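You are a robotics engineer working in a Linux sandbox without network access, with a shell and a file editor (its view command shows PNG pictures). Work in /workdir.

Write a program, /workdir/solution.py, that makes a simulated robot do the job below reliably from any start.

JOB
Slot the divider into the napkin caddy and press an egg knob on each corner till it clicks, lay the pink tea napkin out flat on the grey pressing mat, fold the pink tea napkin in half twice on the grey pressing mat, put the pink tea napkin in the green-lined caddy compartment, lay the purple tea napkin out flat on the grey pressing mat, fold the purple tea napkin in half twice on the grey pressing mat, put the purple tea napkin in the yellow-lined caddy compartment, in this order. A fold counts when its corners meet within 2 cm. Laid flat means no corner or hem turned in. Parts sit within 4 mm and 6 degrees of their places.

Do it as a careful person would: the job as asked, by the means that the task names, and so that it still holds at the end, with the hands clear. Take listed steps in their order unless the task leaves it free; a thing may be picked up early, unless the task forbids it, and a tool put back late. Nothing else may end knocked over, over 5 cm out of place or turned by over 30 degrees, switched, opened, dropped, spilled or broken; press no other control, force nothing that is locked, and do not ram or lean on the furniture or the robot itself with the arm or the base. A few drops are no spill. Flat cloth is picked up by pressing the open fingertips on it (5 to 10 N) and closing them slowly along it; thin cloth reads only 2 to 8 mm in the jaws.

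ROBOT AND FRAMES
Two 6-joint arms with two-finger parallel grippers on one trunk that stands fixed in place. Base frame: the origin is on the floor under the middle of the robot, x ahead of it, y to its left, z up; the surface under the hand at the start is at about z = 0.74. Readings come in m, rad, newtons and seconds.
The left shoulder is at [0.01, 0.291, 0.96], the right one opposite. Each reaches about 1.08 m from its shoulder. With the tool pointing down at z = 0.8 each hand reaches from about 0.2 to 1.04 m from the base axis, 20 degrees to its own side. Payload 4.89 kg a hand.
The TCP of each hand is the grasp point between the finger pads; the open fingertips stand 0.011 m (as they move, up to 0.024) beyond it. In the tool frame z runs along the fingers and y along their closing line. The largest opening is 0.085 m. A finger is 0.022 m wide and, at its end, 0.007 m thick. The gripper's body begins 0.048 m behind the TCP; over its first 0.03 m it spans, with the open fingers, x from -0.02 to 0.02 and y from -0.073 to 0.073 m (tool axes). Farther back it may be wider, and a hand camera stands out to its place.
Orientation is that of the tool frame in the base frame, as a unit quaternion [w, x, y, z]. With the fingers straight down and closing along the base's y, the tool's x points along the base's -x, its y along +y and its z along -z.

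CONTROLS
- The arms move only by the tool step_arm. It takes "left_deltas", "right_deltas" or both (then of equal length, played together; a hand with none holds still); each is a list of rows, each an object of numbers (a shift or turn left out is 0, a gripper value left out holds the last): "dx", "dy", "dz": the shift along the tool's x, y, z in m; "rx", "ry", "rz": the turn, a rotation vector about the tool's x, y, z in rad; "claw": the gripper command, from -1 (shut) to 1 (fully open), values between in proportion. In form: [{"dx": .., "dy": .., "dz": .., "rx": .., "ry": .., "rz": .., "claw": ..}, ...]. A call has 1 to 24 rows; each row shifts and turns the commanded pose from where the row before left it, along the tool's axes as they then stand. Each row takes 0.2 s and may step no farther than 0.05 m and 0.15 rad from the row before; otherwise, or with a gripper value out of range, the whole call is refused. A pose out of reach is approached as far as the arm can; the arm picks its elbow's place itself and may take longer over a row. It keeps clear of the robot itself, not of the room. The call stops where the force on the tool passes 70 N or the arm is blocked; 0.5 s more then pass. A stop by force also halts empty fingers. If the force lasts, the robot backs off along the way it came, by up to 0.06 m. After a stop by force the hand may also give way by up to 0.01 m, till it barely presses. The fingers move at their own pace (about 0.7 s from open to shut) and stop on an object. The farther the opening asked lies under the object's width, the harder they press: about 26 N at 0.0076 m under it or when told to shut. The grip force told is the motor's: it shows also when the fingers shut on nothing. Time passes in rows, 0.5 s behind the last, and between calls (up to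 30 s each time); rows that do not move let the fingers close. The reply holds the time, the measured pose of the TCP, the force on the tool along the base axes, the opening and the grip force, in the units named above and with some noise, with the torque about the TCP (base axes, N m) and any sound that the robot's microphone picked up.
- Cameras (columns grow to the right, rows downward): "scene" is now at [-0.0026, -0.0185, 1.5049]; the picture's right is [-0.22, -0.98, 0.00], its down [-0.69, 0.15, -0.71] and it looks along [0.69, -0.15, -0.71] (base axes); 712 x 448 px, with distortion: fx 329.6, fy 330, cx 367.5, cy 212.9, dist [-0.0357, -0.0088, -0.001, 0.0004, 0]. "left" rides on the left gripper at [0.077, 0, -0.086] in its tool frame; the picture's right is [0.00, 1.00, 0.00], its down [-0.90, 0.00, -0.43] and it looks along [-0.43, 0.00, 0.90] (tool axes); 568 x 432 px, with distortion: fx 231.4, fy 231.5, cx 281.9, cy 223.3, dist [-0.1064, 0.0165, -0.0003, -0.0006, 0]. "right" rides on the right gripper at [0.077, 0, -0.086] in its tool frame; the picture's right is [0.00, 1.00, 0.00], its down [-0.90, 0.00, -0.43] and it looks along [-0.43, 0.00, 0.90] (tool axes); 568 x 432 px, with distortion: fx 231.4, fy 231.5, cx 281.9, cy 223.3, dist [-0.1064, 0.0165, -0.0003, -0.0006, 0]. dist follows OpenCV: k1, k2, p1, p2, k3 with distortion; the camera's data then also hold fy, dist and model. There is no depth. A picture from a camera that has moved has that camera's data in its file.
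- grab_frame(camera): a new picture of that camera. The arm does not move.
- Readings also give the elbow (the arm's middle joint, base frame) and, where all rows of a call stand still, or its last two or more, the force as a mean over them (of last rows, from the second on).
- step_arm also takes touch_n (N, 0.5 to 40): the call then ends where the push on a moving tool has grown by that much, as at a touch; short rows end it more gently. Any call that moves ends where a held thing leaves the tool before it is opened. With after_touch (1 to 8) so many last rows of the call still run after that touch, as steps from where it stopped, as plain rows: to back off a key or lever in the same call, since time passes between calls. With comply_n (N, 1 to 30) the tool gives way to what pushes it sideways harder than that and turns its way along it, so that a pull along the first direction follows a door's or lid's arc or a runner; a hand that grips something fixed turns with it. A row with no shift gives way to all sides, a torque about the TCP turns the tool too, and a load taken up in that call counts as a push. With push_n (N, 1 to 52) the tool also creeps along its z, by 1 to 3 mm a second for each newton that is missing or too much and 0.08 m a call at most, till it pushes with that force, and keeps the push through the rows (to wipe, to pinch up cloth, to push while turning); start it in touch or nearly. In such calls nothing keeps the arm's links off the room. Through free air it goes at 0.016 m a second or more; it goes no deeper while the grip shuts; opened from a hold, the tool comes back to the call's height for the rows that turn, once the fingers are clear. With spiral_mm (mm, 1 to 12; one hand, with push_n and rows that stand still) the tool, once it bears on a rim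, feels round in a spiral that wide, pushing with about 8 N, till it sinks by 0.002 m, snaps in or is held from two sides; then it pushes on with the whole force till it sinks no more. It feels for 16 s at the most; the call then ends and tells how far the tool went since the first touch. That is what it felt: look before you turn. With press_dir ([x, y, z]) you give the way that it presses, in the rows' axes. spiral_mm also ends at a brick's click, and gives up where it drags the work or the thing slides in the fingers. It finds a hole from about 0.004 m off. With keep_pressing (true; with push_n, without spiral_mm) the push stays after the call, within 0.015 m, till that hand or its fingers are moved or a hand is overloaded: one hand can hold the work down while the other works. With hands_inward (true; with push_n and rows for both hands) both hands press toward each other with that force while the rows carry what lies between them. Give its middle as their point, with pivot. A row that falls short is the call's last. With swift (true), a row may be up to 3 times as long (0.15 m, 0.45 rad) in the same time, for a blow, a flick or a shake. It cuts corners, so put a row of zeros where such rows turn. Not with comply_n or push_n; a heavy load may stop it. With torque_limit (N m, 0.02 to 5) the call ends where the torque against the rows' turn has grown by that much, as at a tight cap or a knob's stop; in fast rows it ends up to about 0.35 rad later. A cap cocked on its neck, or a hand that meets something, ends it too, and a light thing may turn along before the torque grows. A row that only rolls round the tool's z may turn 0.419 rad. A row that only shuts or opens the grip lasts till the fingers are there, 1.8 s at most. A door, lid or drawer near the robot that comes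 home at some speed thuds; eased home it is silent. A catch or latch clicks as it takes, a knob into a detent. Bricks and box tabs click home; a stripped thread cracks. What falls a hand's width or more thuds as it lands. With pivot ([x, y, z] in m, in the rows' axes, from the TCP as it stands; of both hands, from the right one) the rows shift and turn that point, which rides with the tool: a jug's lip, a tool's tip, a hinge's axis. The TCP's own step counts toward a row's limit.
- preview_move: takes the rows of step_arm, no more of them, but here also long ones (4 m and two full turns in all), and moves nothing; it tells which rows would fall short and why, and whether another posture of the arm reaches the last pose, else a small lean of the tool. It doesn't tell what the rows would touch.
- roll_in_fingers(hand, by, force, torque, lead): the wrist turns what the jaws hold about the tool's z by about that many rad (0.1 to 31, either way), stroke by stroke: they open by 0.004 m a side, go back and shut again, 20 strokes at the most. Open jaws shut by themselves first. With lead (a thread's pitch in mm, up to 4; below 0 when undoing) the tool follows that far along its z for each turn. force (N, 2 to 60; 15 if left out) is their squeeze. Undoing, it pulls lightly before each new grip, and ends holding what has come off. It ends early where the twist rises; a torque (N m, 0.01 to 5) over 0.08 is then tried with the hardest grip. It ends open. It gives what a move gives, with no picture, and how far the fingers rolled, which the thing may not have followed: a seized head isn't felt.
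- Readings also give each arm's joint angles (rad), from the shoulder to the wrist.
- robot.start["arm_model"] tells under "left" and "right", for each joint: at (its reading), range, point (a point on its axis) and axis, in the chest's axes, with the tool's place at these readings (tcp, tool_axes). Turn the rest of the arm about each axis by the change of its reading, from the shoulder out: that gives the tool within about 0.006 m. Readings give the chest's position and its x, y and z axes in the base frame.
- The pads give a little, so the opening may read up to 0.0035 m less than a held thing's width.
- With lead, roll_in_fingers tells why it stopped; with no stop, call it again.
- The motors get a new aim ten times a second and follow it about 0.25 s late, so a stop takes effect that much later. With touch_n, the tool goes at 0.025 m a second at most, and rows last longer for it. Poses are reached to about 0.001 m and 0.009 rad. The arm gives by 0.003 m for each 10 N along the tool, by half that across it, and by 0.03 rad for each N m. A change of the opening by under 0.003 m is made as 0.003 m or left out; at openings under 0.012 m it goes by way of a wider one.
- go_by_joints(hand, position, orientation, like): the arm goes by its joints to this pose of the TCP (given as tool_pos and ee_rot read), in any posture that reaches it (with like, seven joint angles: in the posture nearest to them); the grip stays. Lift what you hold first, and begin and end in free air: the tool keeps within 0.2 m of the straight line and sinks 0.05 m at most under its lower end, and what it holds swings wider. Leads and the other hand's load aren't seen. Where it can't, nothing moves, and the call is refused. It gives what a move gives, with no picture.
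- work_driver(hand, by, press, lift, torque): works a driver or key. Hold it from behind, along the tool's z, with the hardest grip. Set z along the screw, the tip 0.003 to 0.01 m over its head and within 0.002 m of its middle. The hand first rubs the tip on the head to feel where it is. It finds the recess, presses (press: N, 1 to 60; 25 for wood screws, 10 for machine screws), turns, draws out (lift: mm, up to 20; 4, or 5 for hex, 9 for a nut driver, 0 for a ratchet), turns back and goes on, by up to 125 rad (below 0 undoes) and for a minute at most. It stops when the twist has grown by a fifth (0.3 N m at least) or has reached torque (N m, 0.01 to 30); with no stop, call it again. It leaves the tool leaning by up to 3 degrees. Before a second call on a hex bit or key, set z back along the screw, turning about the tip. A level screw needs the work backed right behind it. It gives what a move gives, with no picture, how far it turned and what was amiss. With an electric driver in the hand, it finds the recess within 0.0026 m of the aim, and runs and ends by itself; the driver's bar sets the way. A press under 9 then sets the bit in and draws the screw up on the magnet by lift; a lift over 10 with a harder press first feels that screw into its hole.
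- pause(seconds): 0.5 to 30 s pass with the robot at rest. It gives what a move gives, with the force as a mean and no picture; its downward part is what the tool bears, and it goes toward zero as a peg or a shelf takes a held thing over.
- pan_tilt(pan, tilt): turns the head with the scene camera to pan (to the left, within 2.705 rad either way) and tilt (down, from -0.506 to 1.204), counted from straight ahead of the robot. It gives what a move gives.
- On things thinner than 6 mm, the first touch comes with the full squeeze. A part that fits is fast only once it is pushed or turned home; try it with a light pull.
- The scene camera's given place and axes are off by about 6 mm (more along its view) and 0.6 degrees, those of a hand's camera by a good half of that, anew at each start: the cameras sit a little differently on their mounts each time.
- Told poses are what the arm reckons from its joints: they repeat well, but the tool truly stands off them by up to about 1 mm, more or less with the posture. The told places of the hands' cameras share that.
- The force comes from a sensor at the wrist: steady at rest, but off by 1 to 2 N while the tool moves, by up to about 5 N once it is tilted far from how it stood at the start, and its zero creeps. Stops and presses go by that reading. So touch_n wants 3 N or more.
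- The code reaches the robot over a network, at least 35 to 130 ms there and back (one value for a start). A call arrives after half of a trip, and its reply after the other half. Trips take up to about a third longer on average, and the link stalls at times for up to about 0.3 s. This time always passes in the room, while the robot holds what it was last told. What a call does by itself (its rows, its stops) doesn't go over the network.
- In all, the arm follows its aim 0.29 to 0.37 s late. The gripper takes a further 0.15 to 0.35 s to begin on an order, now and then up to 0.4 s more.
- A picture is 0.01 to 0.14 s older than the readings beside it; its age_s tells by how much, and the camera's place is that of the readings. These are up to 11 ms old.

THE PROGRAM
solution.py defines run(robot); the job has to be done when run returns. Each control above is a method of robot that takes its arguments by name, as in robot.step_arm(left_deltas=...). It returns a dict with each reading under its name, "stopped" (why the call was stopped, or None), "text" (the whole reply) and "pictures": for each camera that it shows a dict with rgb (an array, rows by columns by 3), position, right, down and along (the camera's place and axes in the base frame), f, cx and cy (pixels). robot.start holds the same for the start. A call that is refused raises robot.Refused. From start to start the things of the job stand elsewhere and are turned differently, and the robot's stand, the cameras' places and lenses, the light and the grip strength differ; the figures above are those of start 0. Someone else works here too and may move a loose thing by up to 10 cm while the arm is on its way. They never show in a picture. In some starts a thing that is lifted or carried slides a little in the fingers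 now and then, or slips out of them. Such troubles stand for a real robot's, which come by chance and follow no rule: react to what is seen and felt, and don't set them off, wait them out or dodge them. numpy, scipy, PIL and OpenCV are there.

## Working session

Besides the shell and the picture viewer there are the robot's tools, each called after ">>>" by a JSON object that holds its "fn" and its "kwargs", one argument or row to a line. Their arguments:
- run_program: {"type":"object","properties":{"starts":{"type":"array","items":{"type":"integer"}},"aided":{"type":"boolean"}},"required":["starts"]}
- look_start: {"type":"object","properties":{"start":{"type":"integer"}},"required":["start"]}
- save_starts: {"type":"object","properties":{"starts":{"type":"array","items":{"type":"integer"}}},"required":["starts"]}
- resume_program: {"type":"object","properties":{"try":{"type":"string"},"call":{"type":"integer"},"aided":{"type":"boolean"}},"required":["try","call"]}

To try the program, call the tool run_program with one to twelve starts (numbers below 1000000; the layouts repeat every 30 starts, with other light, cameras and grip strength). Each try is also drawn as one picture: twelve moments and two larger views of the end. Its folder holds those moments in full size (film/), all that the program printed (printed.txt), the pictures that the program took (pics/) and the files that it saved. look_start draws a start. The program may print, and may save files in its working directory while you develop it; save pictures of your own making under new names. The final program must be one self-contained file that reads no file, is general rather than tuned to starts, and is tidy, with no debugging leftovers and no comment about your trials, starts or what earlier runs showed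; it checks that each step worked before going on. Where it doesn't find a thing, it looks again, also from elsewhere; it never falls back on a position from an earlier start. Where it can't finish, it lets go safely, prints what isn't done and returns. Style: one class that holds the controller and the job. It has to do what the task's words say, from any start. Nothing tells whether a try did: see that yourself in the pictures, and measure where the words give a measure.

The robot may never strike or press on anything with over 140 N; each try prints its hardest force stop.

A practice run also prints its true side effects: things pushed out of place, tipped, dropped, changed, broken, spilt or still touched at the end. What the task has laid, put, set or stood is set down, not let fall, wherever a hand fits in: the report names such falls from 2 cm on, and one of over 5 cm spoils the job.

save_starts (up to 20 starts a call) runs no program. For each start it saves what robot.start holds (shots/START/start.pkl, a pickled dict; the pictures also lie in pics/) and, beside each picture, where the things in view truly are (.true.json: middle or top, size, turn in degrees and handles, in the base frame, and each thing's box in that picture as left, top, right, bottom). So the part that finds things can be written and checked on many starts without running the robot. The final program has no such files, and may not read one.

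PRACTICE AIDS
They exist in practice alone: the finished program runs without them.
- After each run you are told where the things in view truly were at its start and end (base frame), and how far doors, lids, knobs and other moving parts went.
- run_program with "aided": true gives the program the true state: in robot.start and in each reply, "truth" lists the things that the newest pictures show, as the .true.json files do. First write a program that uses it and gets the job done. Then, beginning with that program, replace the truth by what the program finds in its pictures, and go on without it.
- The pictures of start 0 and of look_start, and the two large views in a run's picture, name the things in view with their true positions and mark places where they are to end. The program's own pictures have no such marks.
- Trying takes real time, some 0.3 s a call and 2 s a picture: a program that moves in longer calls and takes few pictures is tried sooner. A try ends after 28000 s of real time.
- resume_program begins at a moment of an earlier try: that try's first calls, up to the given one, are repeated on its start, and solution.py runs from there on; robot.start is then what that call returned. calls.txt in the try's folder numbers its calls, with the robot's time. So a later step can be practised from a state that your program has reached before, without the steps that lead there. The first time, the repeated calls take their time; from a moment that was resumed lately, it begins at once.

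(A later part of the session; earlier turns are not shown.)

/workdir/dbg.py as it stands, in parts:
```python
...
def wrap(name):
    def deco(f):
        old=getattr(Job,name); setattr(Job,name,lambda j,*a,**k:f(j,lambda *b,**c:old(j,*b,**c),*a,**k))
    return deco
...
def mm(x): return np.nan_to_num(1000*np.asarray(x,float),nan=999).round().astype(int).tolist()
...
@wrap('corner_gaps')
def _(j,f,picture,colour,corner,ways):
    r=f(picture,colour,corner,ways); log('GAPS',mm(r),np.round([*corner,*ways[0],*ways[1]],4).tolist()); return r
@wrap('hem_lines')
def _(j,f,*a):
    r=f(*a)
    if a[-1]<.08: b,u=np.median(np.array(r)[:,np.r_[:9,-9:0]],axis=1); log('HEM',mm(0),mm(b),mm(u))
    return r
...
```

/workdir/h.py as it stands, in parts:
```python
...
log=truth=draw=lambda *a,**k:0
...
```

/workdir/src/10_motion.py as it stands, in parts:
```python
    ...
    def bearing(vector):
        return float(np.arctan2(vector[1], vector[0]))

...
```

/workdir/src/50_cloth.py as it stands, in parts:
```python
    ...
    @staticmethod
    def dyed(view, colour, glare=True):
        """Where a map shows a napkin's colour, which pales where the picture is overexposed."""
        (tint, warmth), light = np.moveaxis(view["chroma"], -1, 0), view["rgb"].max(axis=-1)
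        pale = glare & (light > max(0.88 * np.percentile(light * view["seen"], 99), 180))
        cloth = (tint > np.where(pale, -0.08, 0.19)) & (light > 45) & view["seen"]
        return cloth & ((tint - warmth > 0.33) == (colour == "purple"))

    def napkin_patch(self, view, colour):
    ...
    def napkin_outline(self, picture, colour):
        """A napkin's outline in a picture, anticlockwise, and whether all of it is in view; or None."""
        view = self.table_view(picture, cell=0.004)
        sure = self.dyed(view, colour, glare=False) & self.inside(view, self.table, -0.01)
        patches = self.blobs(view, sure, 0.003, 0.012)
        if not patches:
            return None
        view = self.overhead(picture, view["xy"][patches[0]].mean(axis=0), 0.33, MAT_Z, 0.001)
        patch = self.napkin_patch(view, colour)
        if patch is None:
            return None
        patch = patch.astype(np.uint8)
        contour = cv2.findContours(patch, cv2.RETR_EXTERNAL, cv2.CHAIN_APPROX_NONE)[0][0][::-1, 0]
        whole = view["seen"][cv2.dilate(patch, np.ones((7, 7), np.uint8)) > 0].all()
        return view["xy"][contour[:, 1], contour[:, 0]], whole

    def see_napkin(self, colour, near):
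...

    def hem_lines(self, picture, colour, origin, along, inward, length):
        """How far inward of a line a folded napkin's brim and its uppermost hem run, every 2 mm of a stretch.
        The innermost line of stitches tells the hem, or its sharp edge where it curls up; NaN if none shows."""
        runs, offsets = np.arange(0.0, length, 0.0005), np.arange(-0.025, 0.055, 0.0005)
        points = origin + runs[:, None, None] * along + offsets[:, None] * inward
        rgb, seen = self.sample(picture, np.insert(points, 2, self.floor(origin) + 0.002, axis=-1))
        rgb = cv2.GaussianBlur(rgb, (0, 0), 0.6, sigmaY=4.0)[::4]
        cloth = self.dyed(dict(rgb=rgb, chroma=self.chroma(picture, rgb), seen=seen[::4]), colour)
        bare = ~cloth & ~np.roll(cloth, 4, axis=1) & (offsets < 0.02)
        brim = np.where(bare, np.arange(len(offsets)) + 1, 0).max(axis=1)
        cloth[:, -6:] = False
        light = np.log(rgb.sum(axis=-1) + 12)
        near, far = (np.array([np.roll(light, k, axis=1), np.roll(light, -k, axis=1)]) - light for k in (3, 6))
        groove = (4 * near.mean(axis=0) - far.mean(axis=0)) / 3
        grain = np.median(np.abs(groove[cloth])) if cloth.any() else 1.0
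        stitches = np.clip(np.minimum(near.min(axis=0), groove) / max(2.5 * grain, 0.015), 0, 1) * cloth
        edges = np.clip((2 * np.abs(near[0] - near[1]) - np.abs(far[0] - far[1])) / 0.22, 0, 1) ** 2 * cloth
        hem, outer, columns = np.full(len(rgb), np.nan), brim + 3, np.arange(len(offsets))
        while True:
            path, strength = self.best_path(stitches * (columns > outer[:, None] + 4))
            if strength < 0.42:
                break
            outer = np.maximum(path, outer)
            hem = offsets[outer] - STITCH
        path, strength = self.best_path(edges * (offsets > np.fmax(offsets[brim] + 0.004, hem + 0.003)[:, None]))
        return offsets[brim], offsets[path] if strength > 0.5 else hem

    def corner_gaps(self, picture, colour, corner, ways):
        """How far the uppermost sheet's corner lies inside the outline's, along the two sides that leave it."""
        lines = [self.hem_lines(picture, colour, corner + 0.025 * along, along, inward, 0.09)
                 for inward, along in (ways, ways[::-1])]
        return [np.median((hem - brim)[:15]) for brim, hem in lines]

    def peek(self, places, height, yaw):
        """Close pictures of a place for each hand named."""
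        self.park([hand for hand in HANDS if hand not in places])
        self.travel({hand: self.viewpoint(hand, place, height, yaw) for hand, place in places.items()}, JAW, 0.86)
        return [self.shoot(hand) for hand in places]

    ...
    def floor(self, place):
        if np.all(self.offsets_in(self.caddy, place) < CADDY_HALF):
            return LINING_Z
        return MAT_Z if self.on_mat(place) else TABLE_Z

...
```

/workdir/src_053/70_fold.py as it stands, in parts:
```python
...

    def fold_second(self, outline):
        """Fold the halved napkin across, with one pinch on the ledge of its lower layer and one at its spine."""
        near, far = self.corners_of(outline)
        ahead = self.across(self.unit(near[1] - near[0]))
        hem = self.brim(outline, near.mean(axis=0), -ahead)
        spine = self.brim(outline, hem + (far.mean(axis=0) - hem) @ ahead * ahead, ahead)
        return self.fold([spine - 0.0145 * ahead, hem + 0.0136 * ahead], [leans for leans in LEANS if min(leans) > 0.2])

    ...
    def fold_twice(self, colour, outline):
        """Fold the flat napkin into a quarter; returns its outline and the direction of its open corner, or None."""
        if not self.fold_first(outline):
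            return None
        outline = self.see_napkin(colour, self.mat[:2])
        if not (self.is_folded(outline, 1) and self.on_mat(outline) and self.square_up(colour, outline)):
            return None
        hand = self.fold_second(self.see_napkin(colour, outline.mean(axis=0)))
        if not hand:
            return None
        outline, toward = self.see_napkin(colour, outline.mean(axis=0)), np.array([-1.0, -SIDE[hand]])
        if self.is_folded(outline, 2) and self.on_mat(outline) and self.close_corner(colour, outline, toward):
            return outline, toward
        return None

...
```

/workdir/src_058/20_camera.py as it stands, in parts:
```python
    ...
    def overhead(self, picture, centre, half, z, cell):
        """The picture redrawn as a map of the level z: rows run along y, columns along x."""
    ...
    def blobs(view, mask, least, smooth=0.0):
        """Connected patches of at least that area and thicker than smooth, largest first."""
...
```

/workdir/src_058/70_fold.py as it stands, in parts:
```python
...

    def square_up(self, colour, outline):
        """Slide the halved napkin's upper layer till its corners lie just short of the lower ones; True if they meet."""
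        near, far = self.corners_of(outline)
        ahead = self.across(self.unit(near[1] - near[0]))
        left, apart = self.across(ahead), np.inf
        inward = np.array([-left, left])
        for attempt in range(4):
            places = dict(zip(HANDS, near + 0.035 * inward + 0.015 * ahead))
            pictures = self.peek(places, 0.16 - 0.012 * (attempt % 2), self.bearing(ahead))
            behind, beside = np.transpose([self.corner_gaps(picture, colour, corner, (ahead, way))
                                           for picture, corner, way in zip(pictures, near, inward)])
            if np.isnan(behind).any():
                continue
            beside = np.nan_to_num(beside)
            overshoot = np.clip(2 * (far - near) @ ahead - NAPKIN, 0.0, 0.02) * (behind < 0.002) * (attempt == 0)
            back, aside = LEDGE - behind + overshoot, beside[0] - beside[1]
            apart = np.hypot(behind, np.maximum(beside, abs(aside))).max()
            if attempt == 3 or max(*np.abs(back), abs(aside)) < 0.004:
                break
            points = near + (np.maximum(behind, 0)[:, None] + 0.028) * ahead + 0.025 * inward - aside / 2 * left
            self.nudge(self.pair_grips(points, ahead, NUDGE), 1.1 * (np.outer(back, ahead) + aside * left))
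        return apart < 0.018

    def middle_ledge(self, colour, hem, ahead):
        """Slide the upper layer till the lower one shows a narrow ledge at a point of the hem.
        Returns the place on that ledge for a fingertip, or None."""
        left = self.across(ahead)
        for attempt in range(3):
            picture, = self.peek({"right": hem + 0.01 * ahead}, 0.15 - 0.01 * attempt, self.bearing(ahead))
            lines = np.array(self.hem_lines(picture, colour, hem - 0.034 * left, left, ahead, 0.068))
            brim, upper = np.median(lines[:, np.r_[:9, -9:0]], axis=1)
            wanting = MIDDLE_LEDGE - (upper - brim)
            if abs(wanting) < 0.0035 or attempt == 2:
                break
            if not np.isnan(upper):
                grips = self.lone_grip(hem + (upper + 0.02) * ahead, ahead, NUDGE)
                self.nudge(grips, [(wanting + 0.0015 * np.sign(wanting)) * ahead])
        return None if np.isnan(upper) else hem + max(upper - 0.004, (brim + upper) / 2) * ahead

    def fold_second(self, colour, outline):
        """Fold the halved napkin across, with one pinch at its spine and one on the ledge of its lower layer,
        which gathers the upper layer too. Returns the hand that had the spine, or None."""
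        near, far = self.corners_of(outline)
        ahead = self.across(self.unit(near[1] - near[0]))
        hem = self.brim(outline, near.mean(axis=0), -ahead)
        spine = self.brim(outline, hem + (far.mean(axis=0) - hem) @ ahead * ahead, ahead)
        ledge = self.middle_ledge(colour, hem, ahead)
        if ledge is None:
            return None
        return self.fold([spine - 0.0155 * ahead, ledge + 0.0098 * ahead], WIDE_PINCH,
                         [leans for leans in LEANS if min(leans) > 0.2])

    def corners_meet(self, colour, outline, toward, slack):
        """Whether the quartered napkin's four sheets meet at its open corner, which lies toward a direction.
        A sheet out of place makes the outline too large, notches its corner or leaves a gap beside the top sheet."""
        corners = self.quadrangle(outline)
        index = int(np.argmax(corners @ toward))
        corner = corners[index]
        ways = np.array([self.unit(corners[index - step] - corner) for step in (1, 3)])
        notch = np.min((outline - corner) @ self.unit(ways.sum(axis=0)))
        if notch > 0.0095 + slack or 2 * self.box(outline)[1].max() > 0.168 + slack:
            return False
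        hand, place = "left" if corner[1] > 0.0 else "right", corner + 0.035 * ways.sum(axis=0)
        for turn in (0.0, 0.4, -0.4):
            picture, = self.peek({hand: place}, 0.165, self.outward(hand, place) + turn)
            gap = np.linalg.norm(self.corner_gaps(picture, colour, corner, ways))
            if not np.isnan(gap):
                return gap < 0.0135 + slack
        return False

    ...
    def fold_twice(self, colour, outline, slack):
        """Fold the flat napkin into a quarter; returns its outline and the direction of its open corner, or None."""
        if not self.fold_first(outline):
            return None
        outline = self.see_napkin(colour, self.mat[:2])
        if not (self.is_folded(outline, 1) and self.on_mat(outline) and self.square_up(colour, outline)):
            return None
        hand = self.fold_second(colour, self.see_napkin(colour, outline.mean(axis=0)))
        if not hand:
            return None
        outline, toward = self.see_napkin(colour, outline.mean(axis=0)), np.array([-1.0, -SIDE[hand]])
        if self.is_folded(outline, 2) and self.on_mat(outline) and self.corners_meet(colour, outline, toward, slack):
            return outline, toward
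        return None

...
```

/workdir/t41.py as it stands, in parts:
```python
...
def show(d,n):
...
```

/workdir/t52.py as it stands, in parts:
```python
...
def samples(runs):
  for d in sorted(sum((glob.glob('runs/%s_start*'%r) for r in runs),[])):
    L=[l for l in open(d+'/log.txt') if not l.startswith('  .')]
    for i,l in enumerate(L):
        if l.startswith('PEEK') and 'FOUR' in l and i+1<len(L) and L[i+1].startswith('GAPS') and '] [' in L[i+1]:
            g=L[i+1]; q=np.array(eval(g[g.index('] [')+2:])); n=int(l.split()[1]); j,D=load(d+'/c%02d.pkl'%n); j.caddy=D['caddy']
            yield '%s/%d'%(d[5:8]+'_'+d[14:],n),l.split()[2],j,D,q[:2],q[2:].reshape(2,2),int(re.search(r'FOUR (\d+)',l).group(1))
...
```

View /workdir/tmp/m.png

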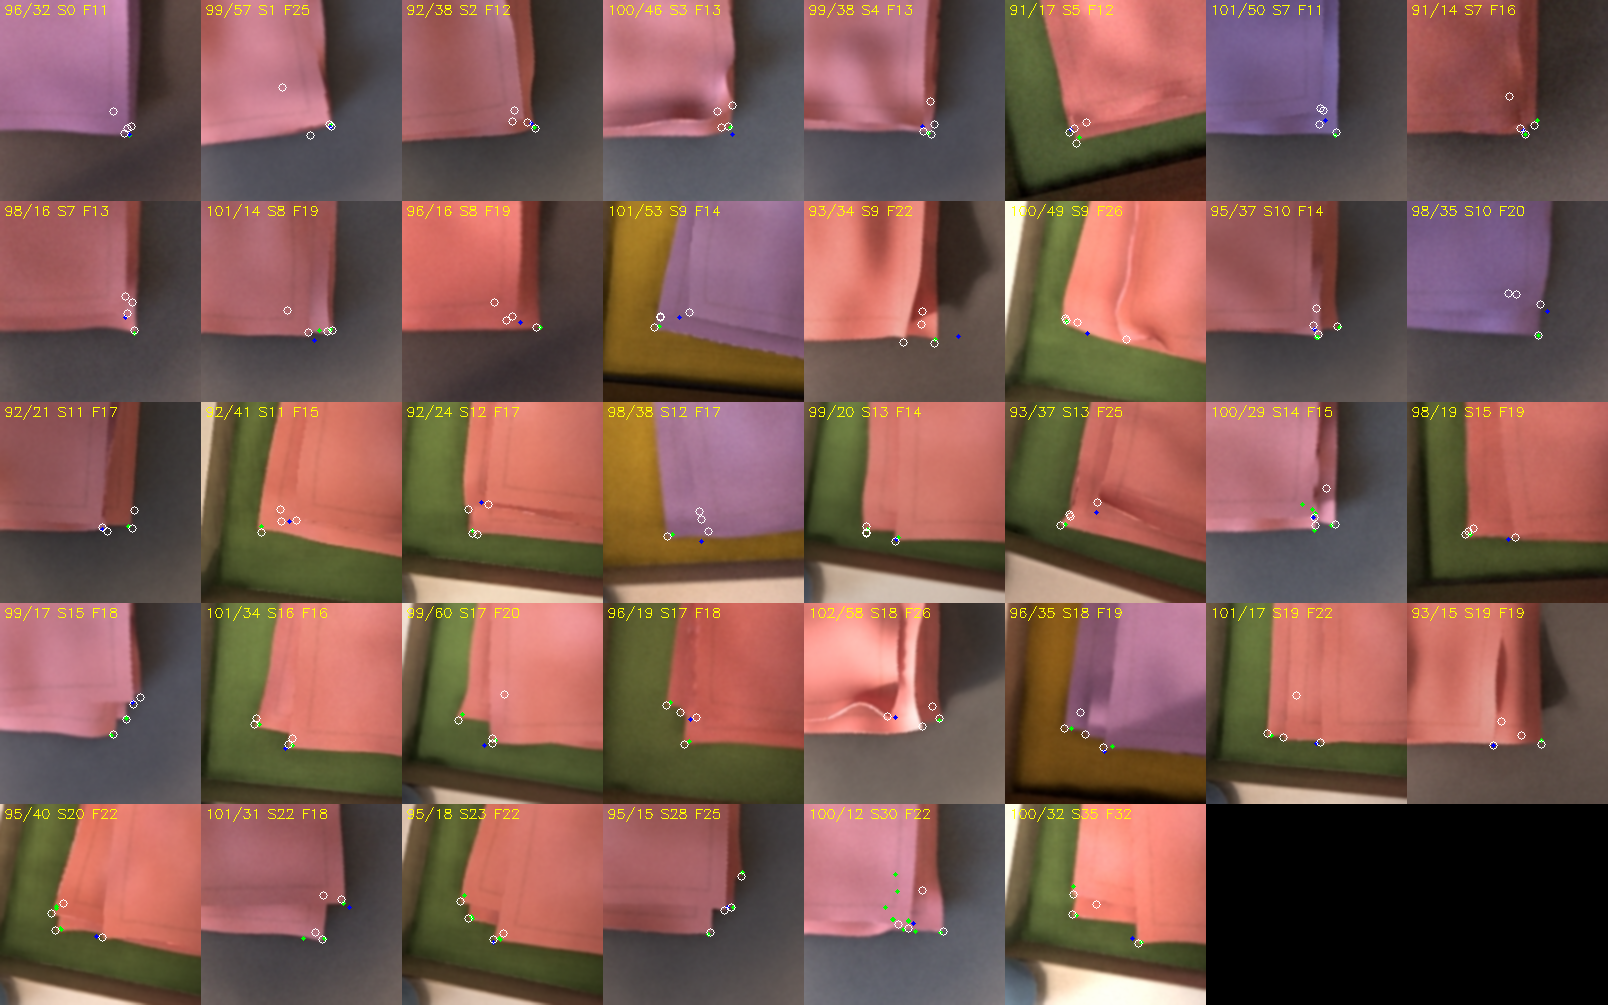

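```bash
cd /workdir; python3 s4.py runs/058_start91 runs/058_start102 runs/058_start99 runs/058_start100 runs/058_start93 runs/058_start92 runs/058_start95; grep -v '^  \.' runs/058_start91/log.txt | grep -n -A28 'STEP fold_first' | sed -n 30,75p | cut -c1-190
```

```text
== runs/058_start91
 ASSEMBLED 214/233
 .18T .28H .62H .99 1.00 FLAT t=349/584
     b2.0/1.7 | [6 305x164] g5,3 g18,0 n2 g7,0 g9,1 | [11 304x158] h9 b2.5/3.9 | [13 163x155 F16] c14 g7,1 <MEET True> [15 160x154 F16] b2.8 | [16 154x153 F12] c17 g6,-1 <MEET True> .20T .28XH .26XH .25H .40H .79H .97 .99 .99 .99H 1.00 .99 FLAT t=938/1746
     b1.7/2.0 | [30 302x152] g0,2 g0,-2 n2 g5,0 g0,-1 n2 g5,0 g1,-1 n2 g6,0 g1,-1 | [39 303x152] h3 n1 h4 n1 h4 b7.3/2.8 | [43 164x158 F21] <MEET False> .26P .45H .44XT .41T .37H .65H .98 1.00 FLAT t=1350/2383
     b2.0/1.7 | [52 302x154] g0,0 g0,1 n2 g0,0 g10,0 n2 g0,0 g7,1 n2 g0,0 g7,1 | [61 300x153] h2 n1 h6 b3.1/2.5 | END 1506/2716
== runs/058_start102
 ASSEMBLED 217/249
 .16T .30H .61H .90H .99 1.01 FLAT t=430/776
     b2.0/1.5 | [7 309x153] g3,1 g-1,6 n2 g0,-1 g3,1 n2 g3,0 g29,1 n2 g3,0 g-1,4 | [16 310x160] h23 n1 h23 n1 h35 b1.5/2.7 | [20 170x164 F37] <MEET False> .29P .48H .49T .50H .72H .98 .98 .98 .99 FLAT t=912/1729
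     b2.0/2.0 | [30 318x159] g-2,14 g0,-1 n2 g-3,1 g1,-1 n2 g-2,1 g6,-1 n2 g-1,1 g7,-1 | [39 312x156] h36 n1 h29 n1 h23X b2.0/0.0 <fold_second None> .43P .40H .54T .54H .86H .97 .97 .98 FLAT t=1400/2433
     b2.0/2.0 | [51 310x159] g10,4 g6,1 | [54 309x157] h13 n1 h8 b2.7/3.2 | [57 161x158 F26] c58 g17,6 <MEET False> .27P END 1580/2793
== runs/058_start99
 ASSEMBLED 196/207
 .18T .32H .54H .86H .98 .99 FLAT t=387/650
     b1.5/2.3 | [7 302x154] g1,3 g0,1 n2 g12,2 g3,2 n2 g7,3 g5,2 | [14 302x155] h5 b2.7/3.4 | [16 161x159 F18] c17 g4,12 <MEET True> [18 162x159 F18] b1.9 | [19 150x149 F14] c20 g25,11 <MEET False> .24P .22T .46H .58H .58H 1.00 1.01 FLAT t=796/1630
     b1.5/2.3 | [28 319x164] g25,0 g1,16 n2 g9,3 g14,1 n2 g8,1 g8,3 | [35 309x155] h10 b1.9/2.7 | [37 160x156 F13] c38 g6,3 <MEET True> [39 159x155 F13] b1.5 | [40 162x158 F33] <MEET False> .25P .19T .51H .76H .99 .99 FLAT t=1170/2195
     b1.5/2.3 | [47 309x163] g24,0 g5,6 n2 g10,1 g8,7 n2 g8,3 g8,3 | [54 310x152] h9 b3.0/4.6 | [56 163x161 F25] c57 g5,2 <MEET True> [58 162x160 F25] b2.3 | [59 156x149 F20] c60 g0,6 <MEET True> .17T .44H END 1428/2761
== runs/058_start100
 ASSEMBLED 230/262
 .18T .36H .61H .99 .99 FLAT t=392/625
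     b9.2/9.2 | [6 309x156] g3,0 g10,2 | [9 309x157] h11 b4.8/2.3 | [11 165x162 F22] c12 g9,6 <MEET True> [13 165x162 F22] b2.1 | [14 163x161 F25] .27P .40H .58H .82H .99 1.01 FLAT t=700/1387
     b9.2/9.2 | [21 312x154] g10,0 g11,0 n2 g7,1 g8,1 | [26 312x154] h8 b2.3/2.7 | [28 161x161 F15] c29 g9,6 <MEET True> [30 160x160 F15] b2.7 | [31 155x155 F32] c32 g22,21 <MEET False> .25P .23T .56H 1.00 1.00 FLAT t=994/1885
     b2.1/2.1 | [38 319x163] g0,14 g25,1 n2 g4,1 g9,3 | [43 306x155] h6 b7.6/3.6 | [45 160x160 F13] c46 g1,3 <MEET True> [47 160x159 F13] b2.3 | [48 154x152 F26] c49 g0,11 <MEET True> .28T .33H .69H .97 .98 .98 .93H .98 END 1515/2725
== runs/058_start93
 ASSEMBLED 199/229
 .16T .34H .45H .60H 1.00 1.01 FLAT t=390/698
     b1.9/1.9 | [7 311x155] g-1,7 g8,1 n2 g11,0 g7,2 | [12 308x154] h10 b4.1/2.7 | [14 159x156 F19] c15 g16,1 <MEET False> .26P .45H .45T .30H .39H .67H .97 .99 .99 .99H 1.01 1.01 FLAT t=942/1782
     b8.9/1.9 | [28 308x154] g8,0 g9,1 | [31 307x153] h9 b2.4/4.9 | [33 161x155 F22] c34 g0,2 <MEET True> [35 163x155 F22] b2.4 | [36 153x149 F25] c37 g33,12 <MEET False> .24P .15H .38H .55H .54H .42P .44H .99 .99 FLAT t=1394/2671
     b1.9/1.9 | END 1425/2746
== runs/058_start92
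 ASSEMBLED 222/252
 .19T .32H .62H .98 .98 .98 .98H .99 .99 .98 .98 FLAT t=528/896
     b9.2/1.9 | [12 311x156] g8,9 g15,-1 n2 g8,0 g5,-1 | [17 306x157] h13 n1 h8 b3.2/3.6 | [20 160x151 F17] c21 g12,4 <MEET True> [22 160x151 F17] b2.9 | [23 156x146 F17] c24 g37,8 <MEET False> .23P .44H .81H .79H 1.01 FLAT t=871/1653
     b1.9/1.9 | [30 307x165] g21,4 g24,1 n2 g8,1 g9,2 | [35 307x153] h10 b7.6/4.0 | [37 161x160 F12] c38 g7,4 <MEET True> [39 161x159 F12] b2.9 | [40 155x152 F15] c41 g7,11 <MEET True> .16T .38H .78H .98 .98 .98 .98H .98 .98 .98 .98H .97 .98 FLAT t=1545/2559
     b1.9/9.6 | [55 305x155] g8,0 g5,4 n2 g7,0 g6,0 | [60 302x156] h12 n1 h9 b2.9/2.9 | END 1677/2830
== runs/058_start95
 ASSEMBLED 190/200
 .25T .34H .56H .73H 1.00 1.00 FLAT t=361/629
     b1.9/1.6 | [7 306x165] g13,2 g24,0 n2 g7,0 g8,0 | [12 307x155] h9 b1.9/2.4 | [14 165x157 F25] c15 g5,11 <MEET True> [16 165x157 F25] b2.4 | [17 163x151 F22] c18 g25,15 <MEET False> .25P .23H .38H .54H .98 .98 .98 .98H .99 .99 FLAT t=852/1648
     b2.4/1.9 | [29 305x160] g14,1 g13,1 n2 g8,0 g8,1 | [34 305x157] h11 b2.4/3.5 | [36 158x157 F14] c37 g10,2 <MEET True> [38 157x157 F14] b2.4 | [39 154x148 F22] c40 g27,15 <MEET False> .24P .17H .26H .57H .57H .96 .93H .99 .99 FLAT t=1323/2441
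     b1.6/1.9 | [50 301x170] g24,0 g23,-3 n2 g8,1 g7,-1 | [55 306x155] h13 n1 h8 b6.7/3.5 | [58 170x159 F15] <MEET False> END 1450/2708
--
99:STEP fold_first left t=967/1795 {}
100-SEE 30 purple fold1 0.49 0.49 box [302, 152] top 0.768 PAIRS [[-13, -11, 0], [-3, 0, 4]]
101-PEEK 32 square PAIRS [[-13, -11, 0], [-3, 0, 4]]
102-GAPS [0, 2] [0.5031999945640564, 0.08529999852180481, 0.9988999962806702, 0.04619999974966049, 0.04619999974966049, -0.9988999962806702]
103-GAPS [0, -2] [0.5170000195503235, -0.21199999749660492, 0.9988999962806702, 0.04619999974966049, -0.04619999974966049, 0.9988999962806702]
104-NUDGE 2 [[7, 5], [7, 5]]
105-PRESS True [0, 0] {'l': [0.533, 0.06, -1.525, 0.0], 'r': [0.544, -0.188, 1.617, 0.0]}
106-PEEK 34 square PAIRS [[-7, -8, 0], [3, 3, 1]]
107-GAPS [5, 0] [0.5031999945640564, 0.08529999852180481, 0.9988999962806702, 0.04619999974966049, 0.04619999974966049, -0.9988999962806702]
108-GAPS [0, -1] [0.5170000195503235, -0.21199999749660492, 0.9988999962806702, 0.04619999974966049, -0.04619999974966049, 0.9988999962806702]
109-NUDGE 2 [[2, 1], [7, 1]]
110-PRESS True [0, 0] {'l': [0.538, 0.061, -1.545, 0.0], 'r': [0.544, -0.186, 1.597, 0.0]}
111-PEEK 36 square PAIRS [[-6, -9, 1], [3, 3, 0]]
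112-GAPS [5, 0] [0.5031999945640564, 0.08529999852180481, 0.9988999962806702, 0.04619999974966049, 0.04619999974966049, -0.9988999962806702]
113-GAPS [1, -1] [0.5170000195503235, -0.21199999749660492, 0.9988999962806702, 0.04619999974966049, -0.04619999974966049, 0.9988999962806702]
114-NUDGE 2 [[2, 2], [6, 2]]
115-PRESS True [0, 0] {'l': [0.538, 0.061, -1.541, 0.0], 'r': [0.545, -0.186, 1.601, 0.0]}
116-PEEK 38 square PAIRS [[-6, -8, 1], [-3, -3, 1]]
117-GAPS [6, 0] [0.5031999945640564, 0.08529999852180481, 0.9988999962806702, 0.04619999974966049, 0.04619999974966049, -0.9988999962806702]
118-GAPS [1, -1] [0.5170000195503235, -0.21199999749660492, 0.9988999962806702, 0.04619999974966049, -0.04619999974966049, 0.9988999962806702]
119-STEP square_up True t=1026/1857 {}
120-SEE 39 purple square 0.49 0.49 box [303, 152] top 0.768 PAIRS [[-6, -8, 1], [-3, -3, 1]]
121-PEEK 40 fold2 PAIRS [[-6, -8, 1], [-3, -3, 1]]
122-HEM 0 4 7
123-NUDGE 1 [[7, 0]]
124-PRESS True [0, 0] {'r': [0.531, -0.062, 1.628, 0.0]}
125-PEEK 41 fold2 PAIRS [[-8, -7, 3], [2, 1, 0]]
126-HEM 0 4 8
127-NUDGE 1 [[5, 0]]
--
162:STEP fold_first left t=1378/2454 {}
163-SEE 52 purple fold1 0.49 0.48 box [302, 154] top 0.767 PAIRS [[3, 0, 9], [-16, 4, 2]]
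164-PEEK 54 square PAIRS [[3, 0, 9], [-16, 4, 2]]
165-GAPS [0, 0] [0.5210999846458435, 0.09960000216960907, 0.9983000159263611, -0.05860000103712082, -0.05860000103712082, -0.9983000159263611]
166-GAPS [0, 1] [0.5034999847412109, -0.19979999959468842, 0.9983000159263611, -0.05860000103712082, 0.05860000103712082, 0.9983000159263611]
167-NUDGE 2 [[8, -2], [15, -2]]
168-PRESS True [0, 0] {'l': [0.548, 0.073, -1.628, 0.0], 'r': [0.533, -0.176, 1.513, 0.0]}
169-PEEK 56 square PAIRS [[15, -2, 7], [-14, -1, 3]]
170-GAPS [0, 0] [0.5210999846458435, 0.09960000216960907, 0.9983000159263611, -0.05860000103712082, -0.05860000103712082, -0.9983000159263611]
171-GAPS [10, 0] [0.5034999847412109, -0.19979999959468842, 0.9983000159263611, -0.05860000103712082, 0.05860000103712082, 0.9983000159263611]
172-NUDGE 2 [[8, 0], [-4, 0]]
173-PRESS True [0, 0] {'l': [0.548, 0.073, -1.588, 0.0], 'r': [0.543, -0.177, 1.553, 0.0]}
174-PEEK 58 square PAIRS [[10, -1, 7], [-12, -1, 3]]
175-GAPS [0, 0] [0.5210999846458435, 0.09960000216960907, 0.9983000159263611, -0.05860000103712082, -0.05860000103712082, -0.9983000159263611]
176-GAPS [7, 1] [0.5034999847412109, -0.19979999959468842, 0.9983000159263611, -0.05860000103712082, 0.05860000103712082, 0.9983000159263611]
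```

```bash
cd /workdir; cat t51.py; python3 t51.py 058 100/49 93/37 93/34 102/58 100/46 99/57 101/31 100/12 102/18 102/41 2>&1 | tail -3
```

```text
from h import *
import re
# close-ups of corners_meet with truth
T=[]
for a in sys.argv[2:]:
    s,n=a.split('/'); d='runs/%s_start%s'%(sys.argv[1],s); j,D=load(d+'/c%02d.pkl'%int(n)); j.caddy=D['caddy']
    L=open(d+'/log.txt').read().split('\n'); i=[k for k,l in enumerate(L) if l.startswith('PEEK %d '%int(n))][0]
    g=[l for l in L[i:i+4] if l.startswith('GAPS')][0]; q=np.array(eval(g[g.index('] [')+2:])); corner,ways=q[:2],q[2:].reshape(2,2)
    z=j.floor(corner+.03*ways.sum(0))+.002; v,im=ortho(j,D['pic'],corner+.045*ways.sum(0),.08,z,.0004)
    im=np.clip((im-np.percentile(im,1))*1.25,0,255).astype(np.uint8)
    for inward,along in (ways,ways[::-1]):
        b,u=j.hem_lines(D['pic'],D['colour'],corner+.025*along,along,inward,.09)
        for k in range(0,len(b),3):
            for o,c in ((b[k],(0,255,0)),(u[k],(0,0,255))):
                if not np.isnan(o): cv2.circle(im,px(v,corner+(.025+.002*k)*along+o*inward),1,c,-1)
    for p in D['nap']['own_corners']: cv2.circle(im,px(v,j.on_plane(D['pic'],j.project(D['pic'],np.array(p)),z)),4,(255,255,255),1)
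    T.append(up(im,a+' '+g[5:g.index('] [')+1]+' F'+re.search(r'FOUR (\d+)',L[i]).group(1)))
sheet(T,4)
    g=[l for l in L[i:i+4] if l.startswith('GAPS')][0]; q=np.array(eval(g[g.index('] [')+2:])); corner,ways=q[:2],q[2:].reshape(2,2)
      ~~~~~~~~~~~~~~~~~~~~~~~~~~~~~~~~~~~~~~~~~~~~~^^^
IndexError: list index out of range
```

View /workdir/tmp/m.png

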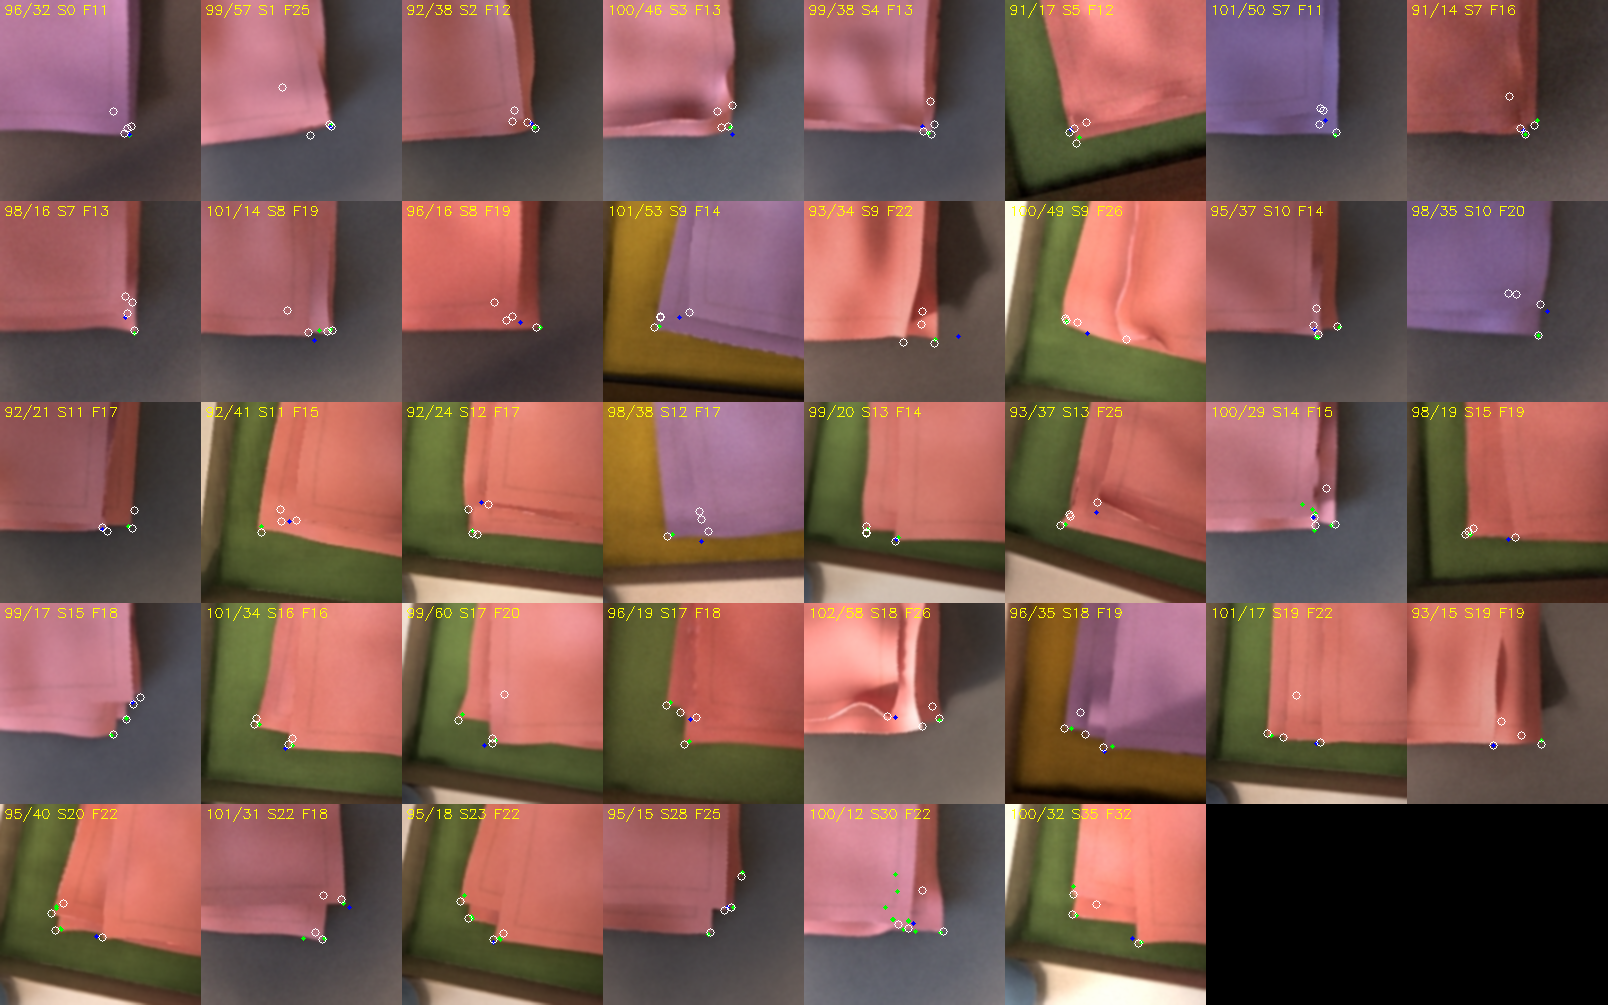

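```bash
cd /workdir; python3 t51.py 058 100/49 93/37 93/34 102/58 100/46 99/57 101/31 100/12 2>&1 | tail -3
```

```text
(no output)
```

View /workdir/tmp/m.png

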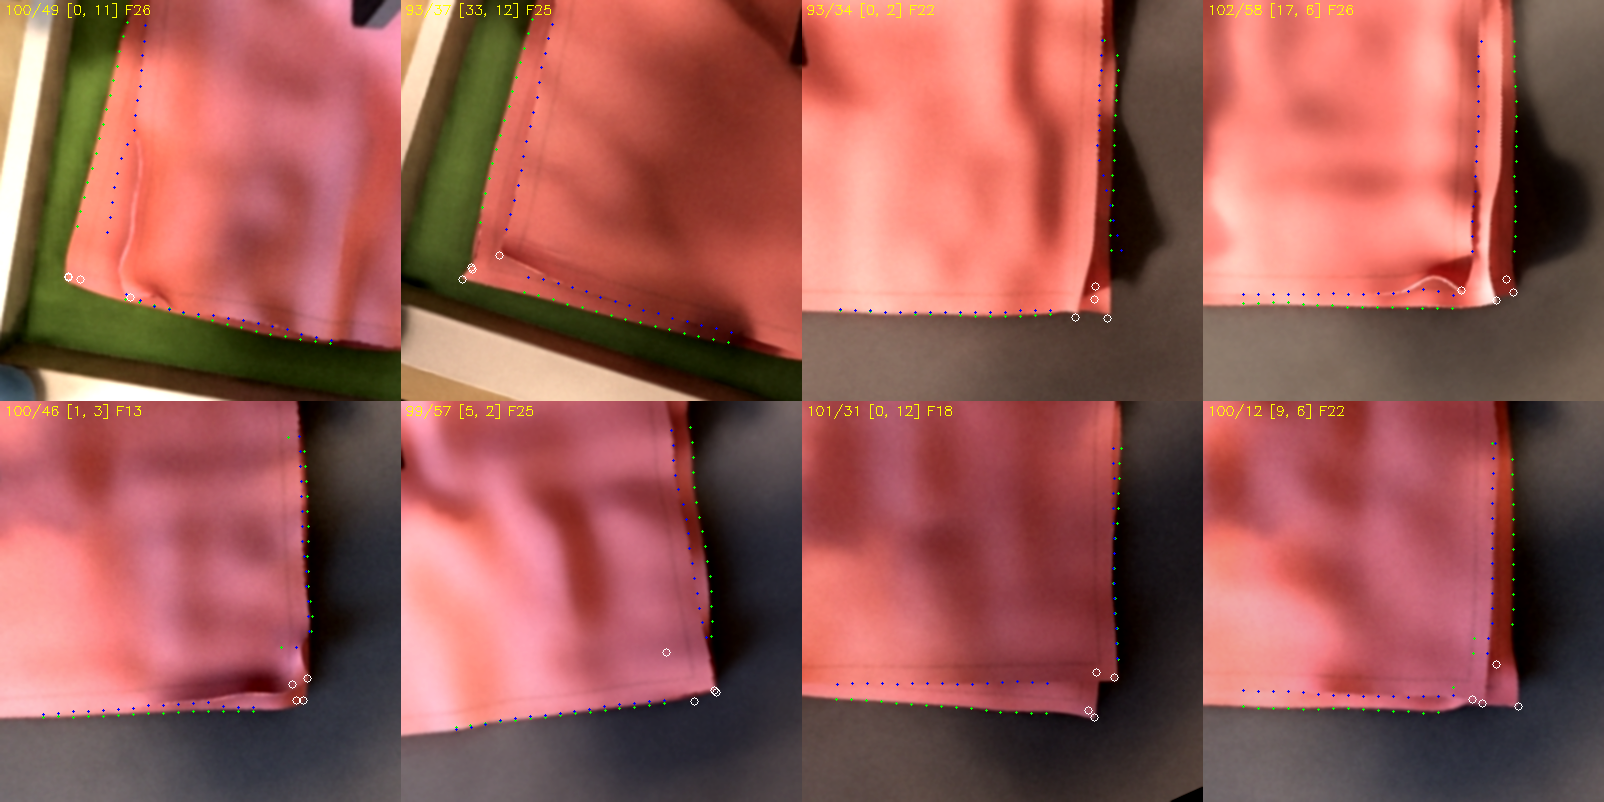

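```bash
cd /workdir; cp -r src src_066; python3 - <<'E'
import re
p='src/50_cloth.py'; s=open(p).read()
s=s.replace('''    def dyed(view, colour, glare=True):
        """Where a map shows a napkin's colour, which pales where the picture is overexposed."""''','''    def dyed(view, colour=None, glare=True):
        """Where a map shows a napkin's colour, or that of either, which pales where the picture is overexposed."""''')
s=s.replace('''        return cloth & ((tint - warmth > 0.33) == (colour == "purple"))
''','''        return cloth & ((tint - warmth > 0.33) == (colour == "purple")) if colour else cloth
''')
s=s.replace('''        patch = patch.astype(np.uint8)
        contour = cv2.findContours(patch, cv2.RETR_EXTERNAL, cv2.CHAIN_APPROX_NONE)[0][0][::-1, 0]
        whole = view["seen"][cv2.dilate(patch, np.ones((7, 7), np.uint8)) > 0].all()
        return view["xy"][contour[:, 1], contour[:, 0]], whole
''','''        whole = view["seen"][cv2.dilate(patch.astype(np.uint8), np.ones((7, 7), np.uint8)) > 0].all()
        return self.traced(view, patch), whole

    @staticmethod
    def traced(view, patch):
        """The outline of a part of a map, anticlockwise."""
        contour = cv2.findContours(patch.astype(np.uint8), cv2.RETR_EXTERNAL, cv2.CHAIN_APPROX_NONE)[0][0][::-1, 0]
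        return view["xy"][contour[:, 1], contour[:, 0]]
''')
s=s.replace("def hem_lines(self, picture, colour, origin","def hem_lines(self, picture, origin")
s=s.replace("seen=seen[::4]), colour)","seen=seen[::4]))")
s=s.replace('''        edges = np.clip((2 * np.abs(near[0] - near[1]) - np.abs(far[0] - far[1])) / 0.22, 0, 1) ** 2 * cloth
''','''        steps, ridges = 2 * np.abs(near[0] - near[1]) - np.abs(far[0] - far[1]), np.minimum(-near.max(axis=0), -groove)
        edges = np.clip(np.maximum(steps / 0.22, ridges / max(6 * grain, 0.05)), 0, 1) ** 2 * cloth
''')
s=s.replace('''    def corner_gaps(self, picture, colour, corner, ways):''','''    def corner_gaps(self, picture, corner, ways):''')
s=s.replace("self.hem_lines(picture, colour, corner","self.hem_lines(picture, corner")
s=s.replace('''    def peek(self, places''','''    def corner_spread(self, picture, corner, ways):
        """How far apart the corners of a folded napkin's sheets show: those that jut out of its outline, and the
        uppermost sheet's, where its two hems meet. NaN if a hem does not show."""
        hems = np.array([self.hem_lines(picture, corner + 0.02 * along, along, inward, 0.056)[1]
                         for inward, along in (ways, ways[::-1])])
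        middle = corner + 0.02 * ways.sum(axis=0)
        view = self.overhead(picture, middle, 0.06, self.floor(middle) + 0.004, 0.0005)
        patches = self.blobs(view, self.dyed(view), 0.001, 0.003)
        if np.isnan(hems).any() or not patches:
            return np.nan
        uppermost = corner + np.polyfit(0.012 + 0.002 * np.arange(hems.shape[1]), hems.T, 1)[1] @ ways
        outline = self.traced(view, patches[0])
        courses = np.roll(outline, -8, axis=0) - outline
        bends = self.wrap(self.bearing(courses.T) - self.bearing(np.roll(courses, 8, axis=0).T))
        sharpest = bends >= np.max([np.roll(bends, shift) for shift in range(-6, 7)], axis=0)
        tips = np.vstack([uppermost, outline[sharpest & (bends > 0.6) & (np.linalg.norm(outline - corner, axis=1) < 0.036)]])
        return np.linalg.norm(tips[:, None] - tips, axis=2).max()

    def peek(self, places''')
open(p,'w').write(s)
p='src/70_fold.py'; s=open(p).read()
s=s.replace("def square_up(self, colour, outline)","def square_up(self, outline)").replace("self.corner_gaps(picture, colour, corner, (ahead, way))","self.corner_gaps(picture, corner, (ahead, way))")
s=s.replace("def middle_ledge(self, colour, hem","def middle_ledge(self, hem").replace("self.hem_lines(picture, colour, hem","self.hem_lines(picture, hem")
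s=s.replace("def fold_second(self, colour, outline)","def fold_second(self, outline)").replace("self.middle_ledge(colour, hem","self.middle_ledge(hem")
s=s.replace("def corners_meet(self, colour, outline","def corners_meet(self, outline").replace("self.corners_meet(colour, outline","self.corners_meet(outline")
s=s.replace("self.square_up(colour, outline)","self.square_up(outline)").replace("self.fold_second(colour, self.see","self.fold_second(self.see")
s=s.replace('''            gap = np.linalg.norm(self.corner_gaps(picture, colour, corner, ways))
            if not np.isnan(gap):
                return gap < 0.0135 + slack
''','''            spread = self.corner_spread(picture, corner, ways)
            if not np.isnan(spread):
                return spread < 0.0155 + slack
''')
open(p,'w').write(s)
p='dbg.py'; s=open(p).read()
s=s.replace('''def _(j,f,picture,colour,corner,ways):
    r=f(picture,colour,corner,ways); log('GAPS',mm(r),np.round([*corner,*ways[0],*ways[1]],4).tolist()); return r
''','''def _(j,f,picture,corner,ways):
    r=f(picture,corner,ways); log('GAPS',mm(r),np.round(np.array([*corner,*ways[0],*ways[1]],float),4).tolist()); return r
@wrap('corner_spread')
def _(j,f,picture,corner,ways):
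    r=f(picture,corner,ways); log('GAPS',mm([r,0]),np.round(np.array([*corner,*ways[0],*ways[1]],float),4).tolist()); return r
''').replace("if a[-1]<.08:","if a[-1]==.068:")
open(p,'w').write(s)
s=open('t51.py').read().replace("D['pic'],D['colour'],","D['pic'],").replace("corner+.025*along,along,inward,.09","corner+.02*along,along,inward,.056").replace("(.025+.002*k)","(.02+.002*k)"); open('t51.py','w').write(s)
E
grep -n "def bearing" -A3 src/*.py; grep -n "def wrap" -A3 src/*.py; grep -n "def blobs" -A14 src/*.py; cat tmp/e21b.py
cat > t53.py <<'E'
from t52 import *
R=[]
for name,st,j,D,corner,ways,F in samples(sys.argv[1:]):
    S=1000*j.corner_spread(D['pic'],corner,ways); C=np.array(D['nap']['own_corners']); xy=1000*np.linalg.norm(C[:,None,:2]-C[:,:2],axis=2).max(); R.append((S,F,xy,name,st))
for st in ('fold2','stow'): print(st,' '.join('%.0f:%d(%.0f)'%r[:3]+('['+r[3]+']' if abs(r[0]-r[1])>8 and max(r[:2])>17 else '') for r in sorted(R,key=lambda t:np.nan_to_num(t[0],nan=99)) if r[4]==st))
E
python3 t53.py 058
```

```text
src/10_motion.py:12:    def bearing(vector):
src/10_motion.py-13-        return float(np.arctan2(vector[1], vector[0]))
src/10_motion.py-14-
src/10_motion.py-15-    @staticmethod
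src/10_motion.py:4:    def wrap(angle, period=2 * np.pi):
src/10_motion.py-5-        return (angle + period / 2) % period - period / 2
src/10_motion.py-6-
src/10_motion.py-7-    @staticmethod
src/20_camera.py:98:    def blobs(view, mask, least, smooth=0.0):
src/20_camera.py-99-        """Connected patches of at least that area and thicker than smooth, largest first."""
src/20_camera.py-100-        size = 2 * int(smooth / view["cell"] / 2) + 1
src/20_camera.py-101-        kernel = cv2.getStructuringElement(cv2.MORPH_ELLIPSE, (size, size))
src/20_camera.py-102-        mask = cv2.morphologyEx(mask.astype(np.uint8), cv2.MORPH_OPEN, kernel)
src/20_camera.py-103-        count, labels, stats, _ = cv2.connectedComponentsWithStats(mask)
src/20_camera.py-104-        areas = stats[:, cv2.CC_STAT_AREA] * view["cell"] ** 2
src/20_camera.py-105-        return [labels == i for i in sorted(range(1, count), key=lambda i: -areas[i]) if areas[i] >= least]
src/20_camera.py-106-
src/20_camera.py-107-    @staticmethod
src/20_camera.py-108-    def hull(points):
src/20_camera.py-109-        return cv2.convexHull(np.asarray(points, np.float32))[:, 0].astype(float)
src/20_camera.py-110-
src/20_camera.py-111-    @staticmethod
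src/20_camera.py-112-    def box(points):
def run(robot):
    r=Spy(robot); j=calibrated(Job(r),7); j.shoot('scene'); seed(robot)
    sq=np.vstack([np.linspace(a,b,300) for a,b in zip([[.5,-.2],[.8,-.2],[.8,.1],[.5,.1]],[[.8,-.2],[.8,.1],[.5,.1],[.5,-.2]])])
    h=sq*[.5,1]+[.25,0]; q=sq*[.5,.5]+[.25,0]; c=q-q.mean(0)+j.compartment('pink')[:2]
    L=[h,h,q,q,c]; j.locate_caddy=lambda:0; j.see_napkin=lambda c,n: L.pop(0); j.on_mat=lambda *a:True
    r.things=lambda n:[dict(centre=[.6,0,0],own_corners=[[.5,.1,.75],[.5,-.2,.75],[.52,-.19,.75],[.52,.11,.75]],lies_open=1,top_z=1)]
    old=j.hem_lines; G=[.015,.0,.015,.0,.007,.0,.007,0,.016,.008]+[.007]*30
    def fake(*a):
        b,u=old(*a); g=G.pop(0); return 0*b,0*b+g
    j.hem_lines=fake; j.holding=lambda h:True
    f=j.fold_twice("pink",sq,0.); print(f is not None, j.put_away("pink",*f,0.)); j.set_down(); j.park()Traceback (most recent call last):
  File "/workdir/t53.py", line 4, in <module>
    S=1000*j.corner_spread(D['pic'],corner,ways); C=np.array(D['nap']['own_corners']); xy=1000*np.linalg.norm(C[:,None,:2]-C[:,:2],axis=2).max(); R.append((S,F,xy,name,st))
           ~~~~~~~~~~~~~~~^^^^^^^^^^^^^^^^^^^^^^
  File "<string>", line 1080, in corner_spread
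  File "<string>", line 105, in bearing
TypeError: only length-1 arrays can be converted to Python scalars
```

```bash
cd /workdir; python3 - <<'E'
p='src/50_cloth.py'; s=open(p).read()
s=s.replace('''        courses = np.roll(outline, -8, axis=0) - outline
        bends = self.wrap(self.bearing(courses.T) - self.bearing(np.roll(courses, 8, axis=0).T))
''','''        courses = np.array([self.bearing(chord) for chord in np.roll(outline, -8, axis=0) - outline])
        bends = self.wrap(courses - np.roll(courses, 8))
''')
open(p,'w').write(s)
E
python3 t53.py 058; ls runs | grep -E '^05[0-7]' | cut -c1-3 | uniq -c; python3 t53.py 057 056 055 054 053 052 2>&1 | tail -4
```

```text
fold2 0:11(9) 1:25(26)[058_99/57] 3:13(12) 4:13(10) 4:12(11) 7:19(20)[058_101/14] 7:16(16) 8:13(13) 8:11(11) 8:19(20)[058_96/16] 9:15(16) 10:20(21)[058_98/35] 10:17(15) 11:14(11) 11:22(17)[058_100/12] 15:18(19) 17:26(22)[058_102/58] 17:22(15) 17:18(17) 19:19(19) 28:25(26)
stow 4:12(9) 10:14(13) 12:25(19)[058_93/37] 12:15(15) 12:17(15) 13:17(17) 13:14(13) 15:19(19) 16:16(16) 17:20(21) 17:18(17) 18:19(18) 19:22(22) 20:22(21) 20:26(26) 22:22(21) 35:32(32)
      1 050
      1 051
      1 052
     12 053
     12 054
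      1 055
      1 056
      2 057
fold2 
stow 
```

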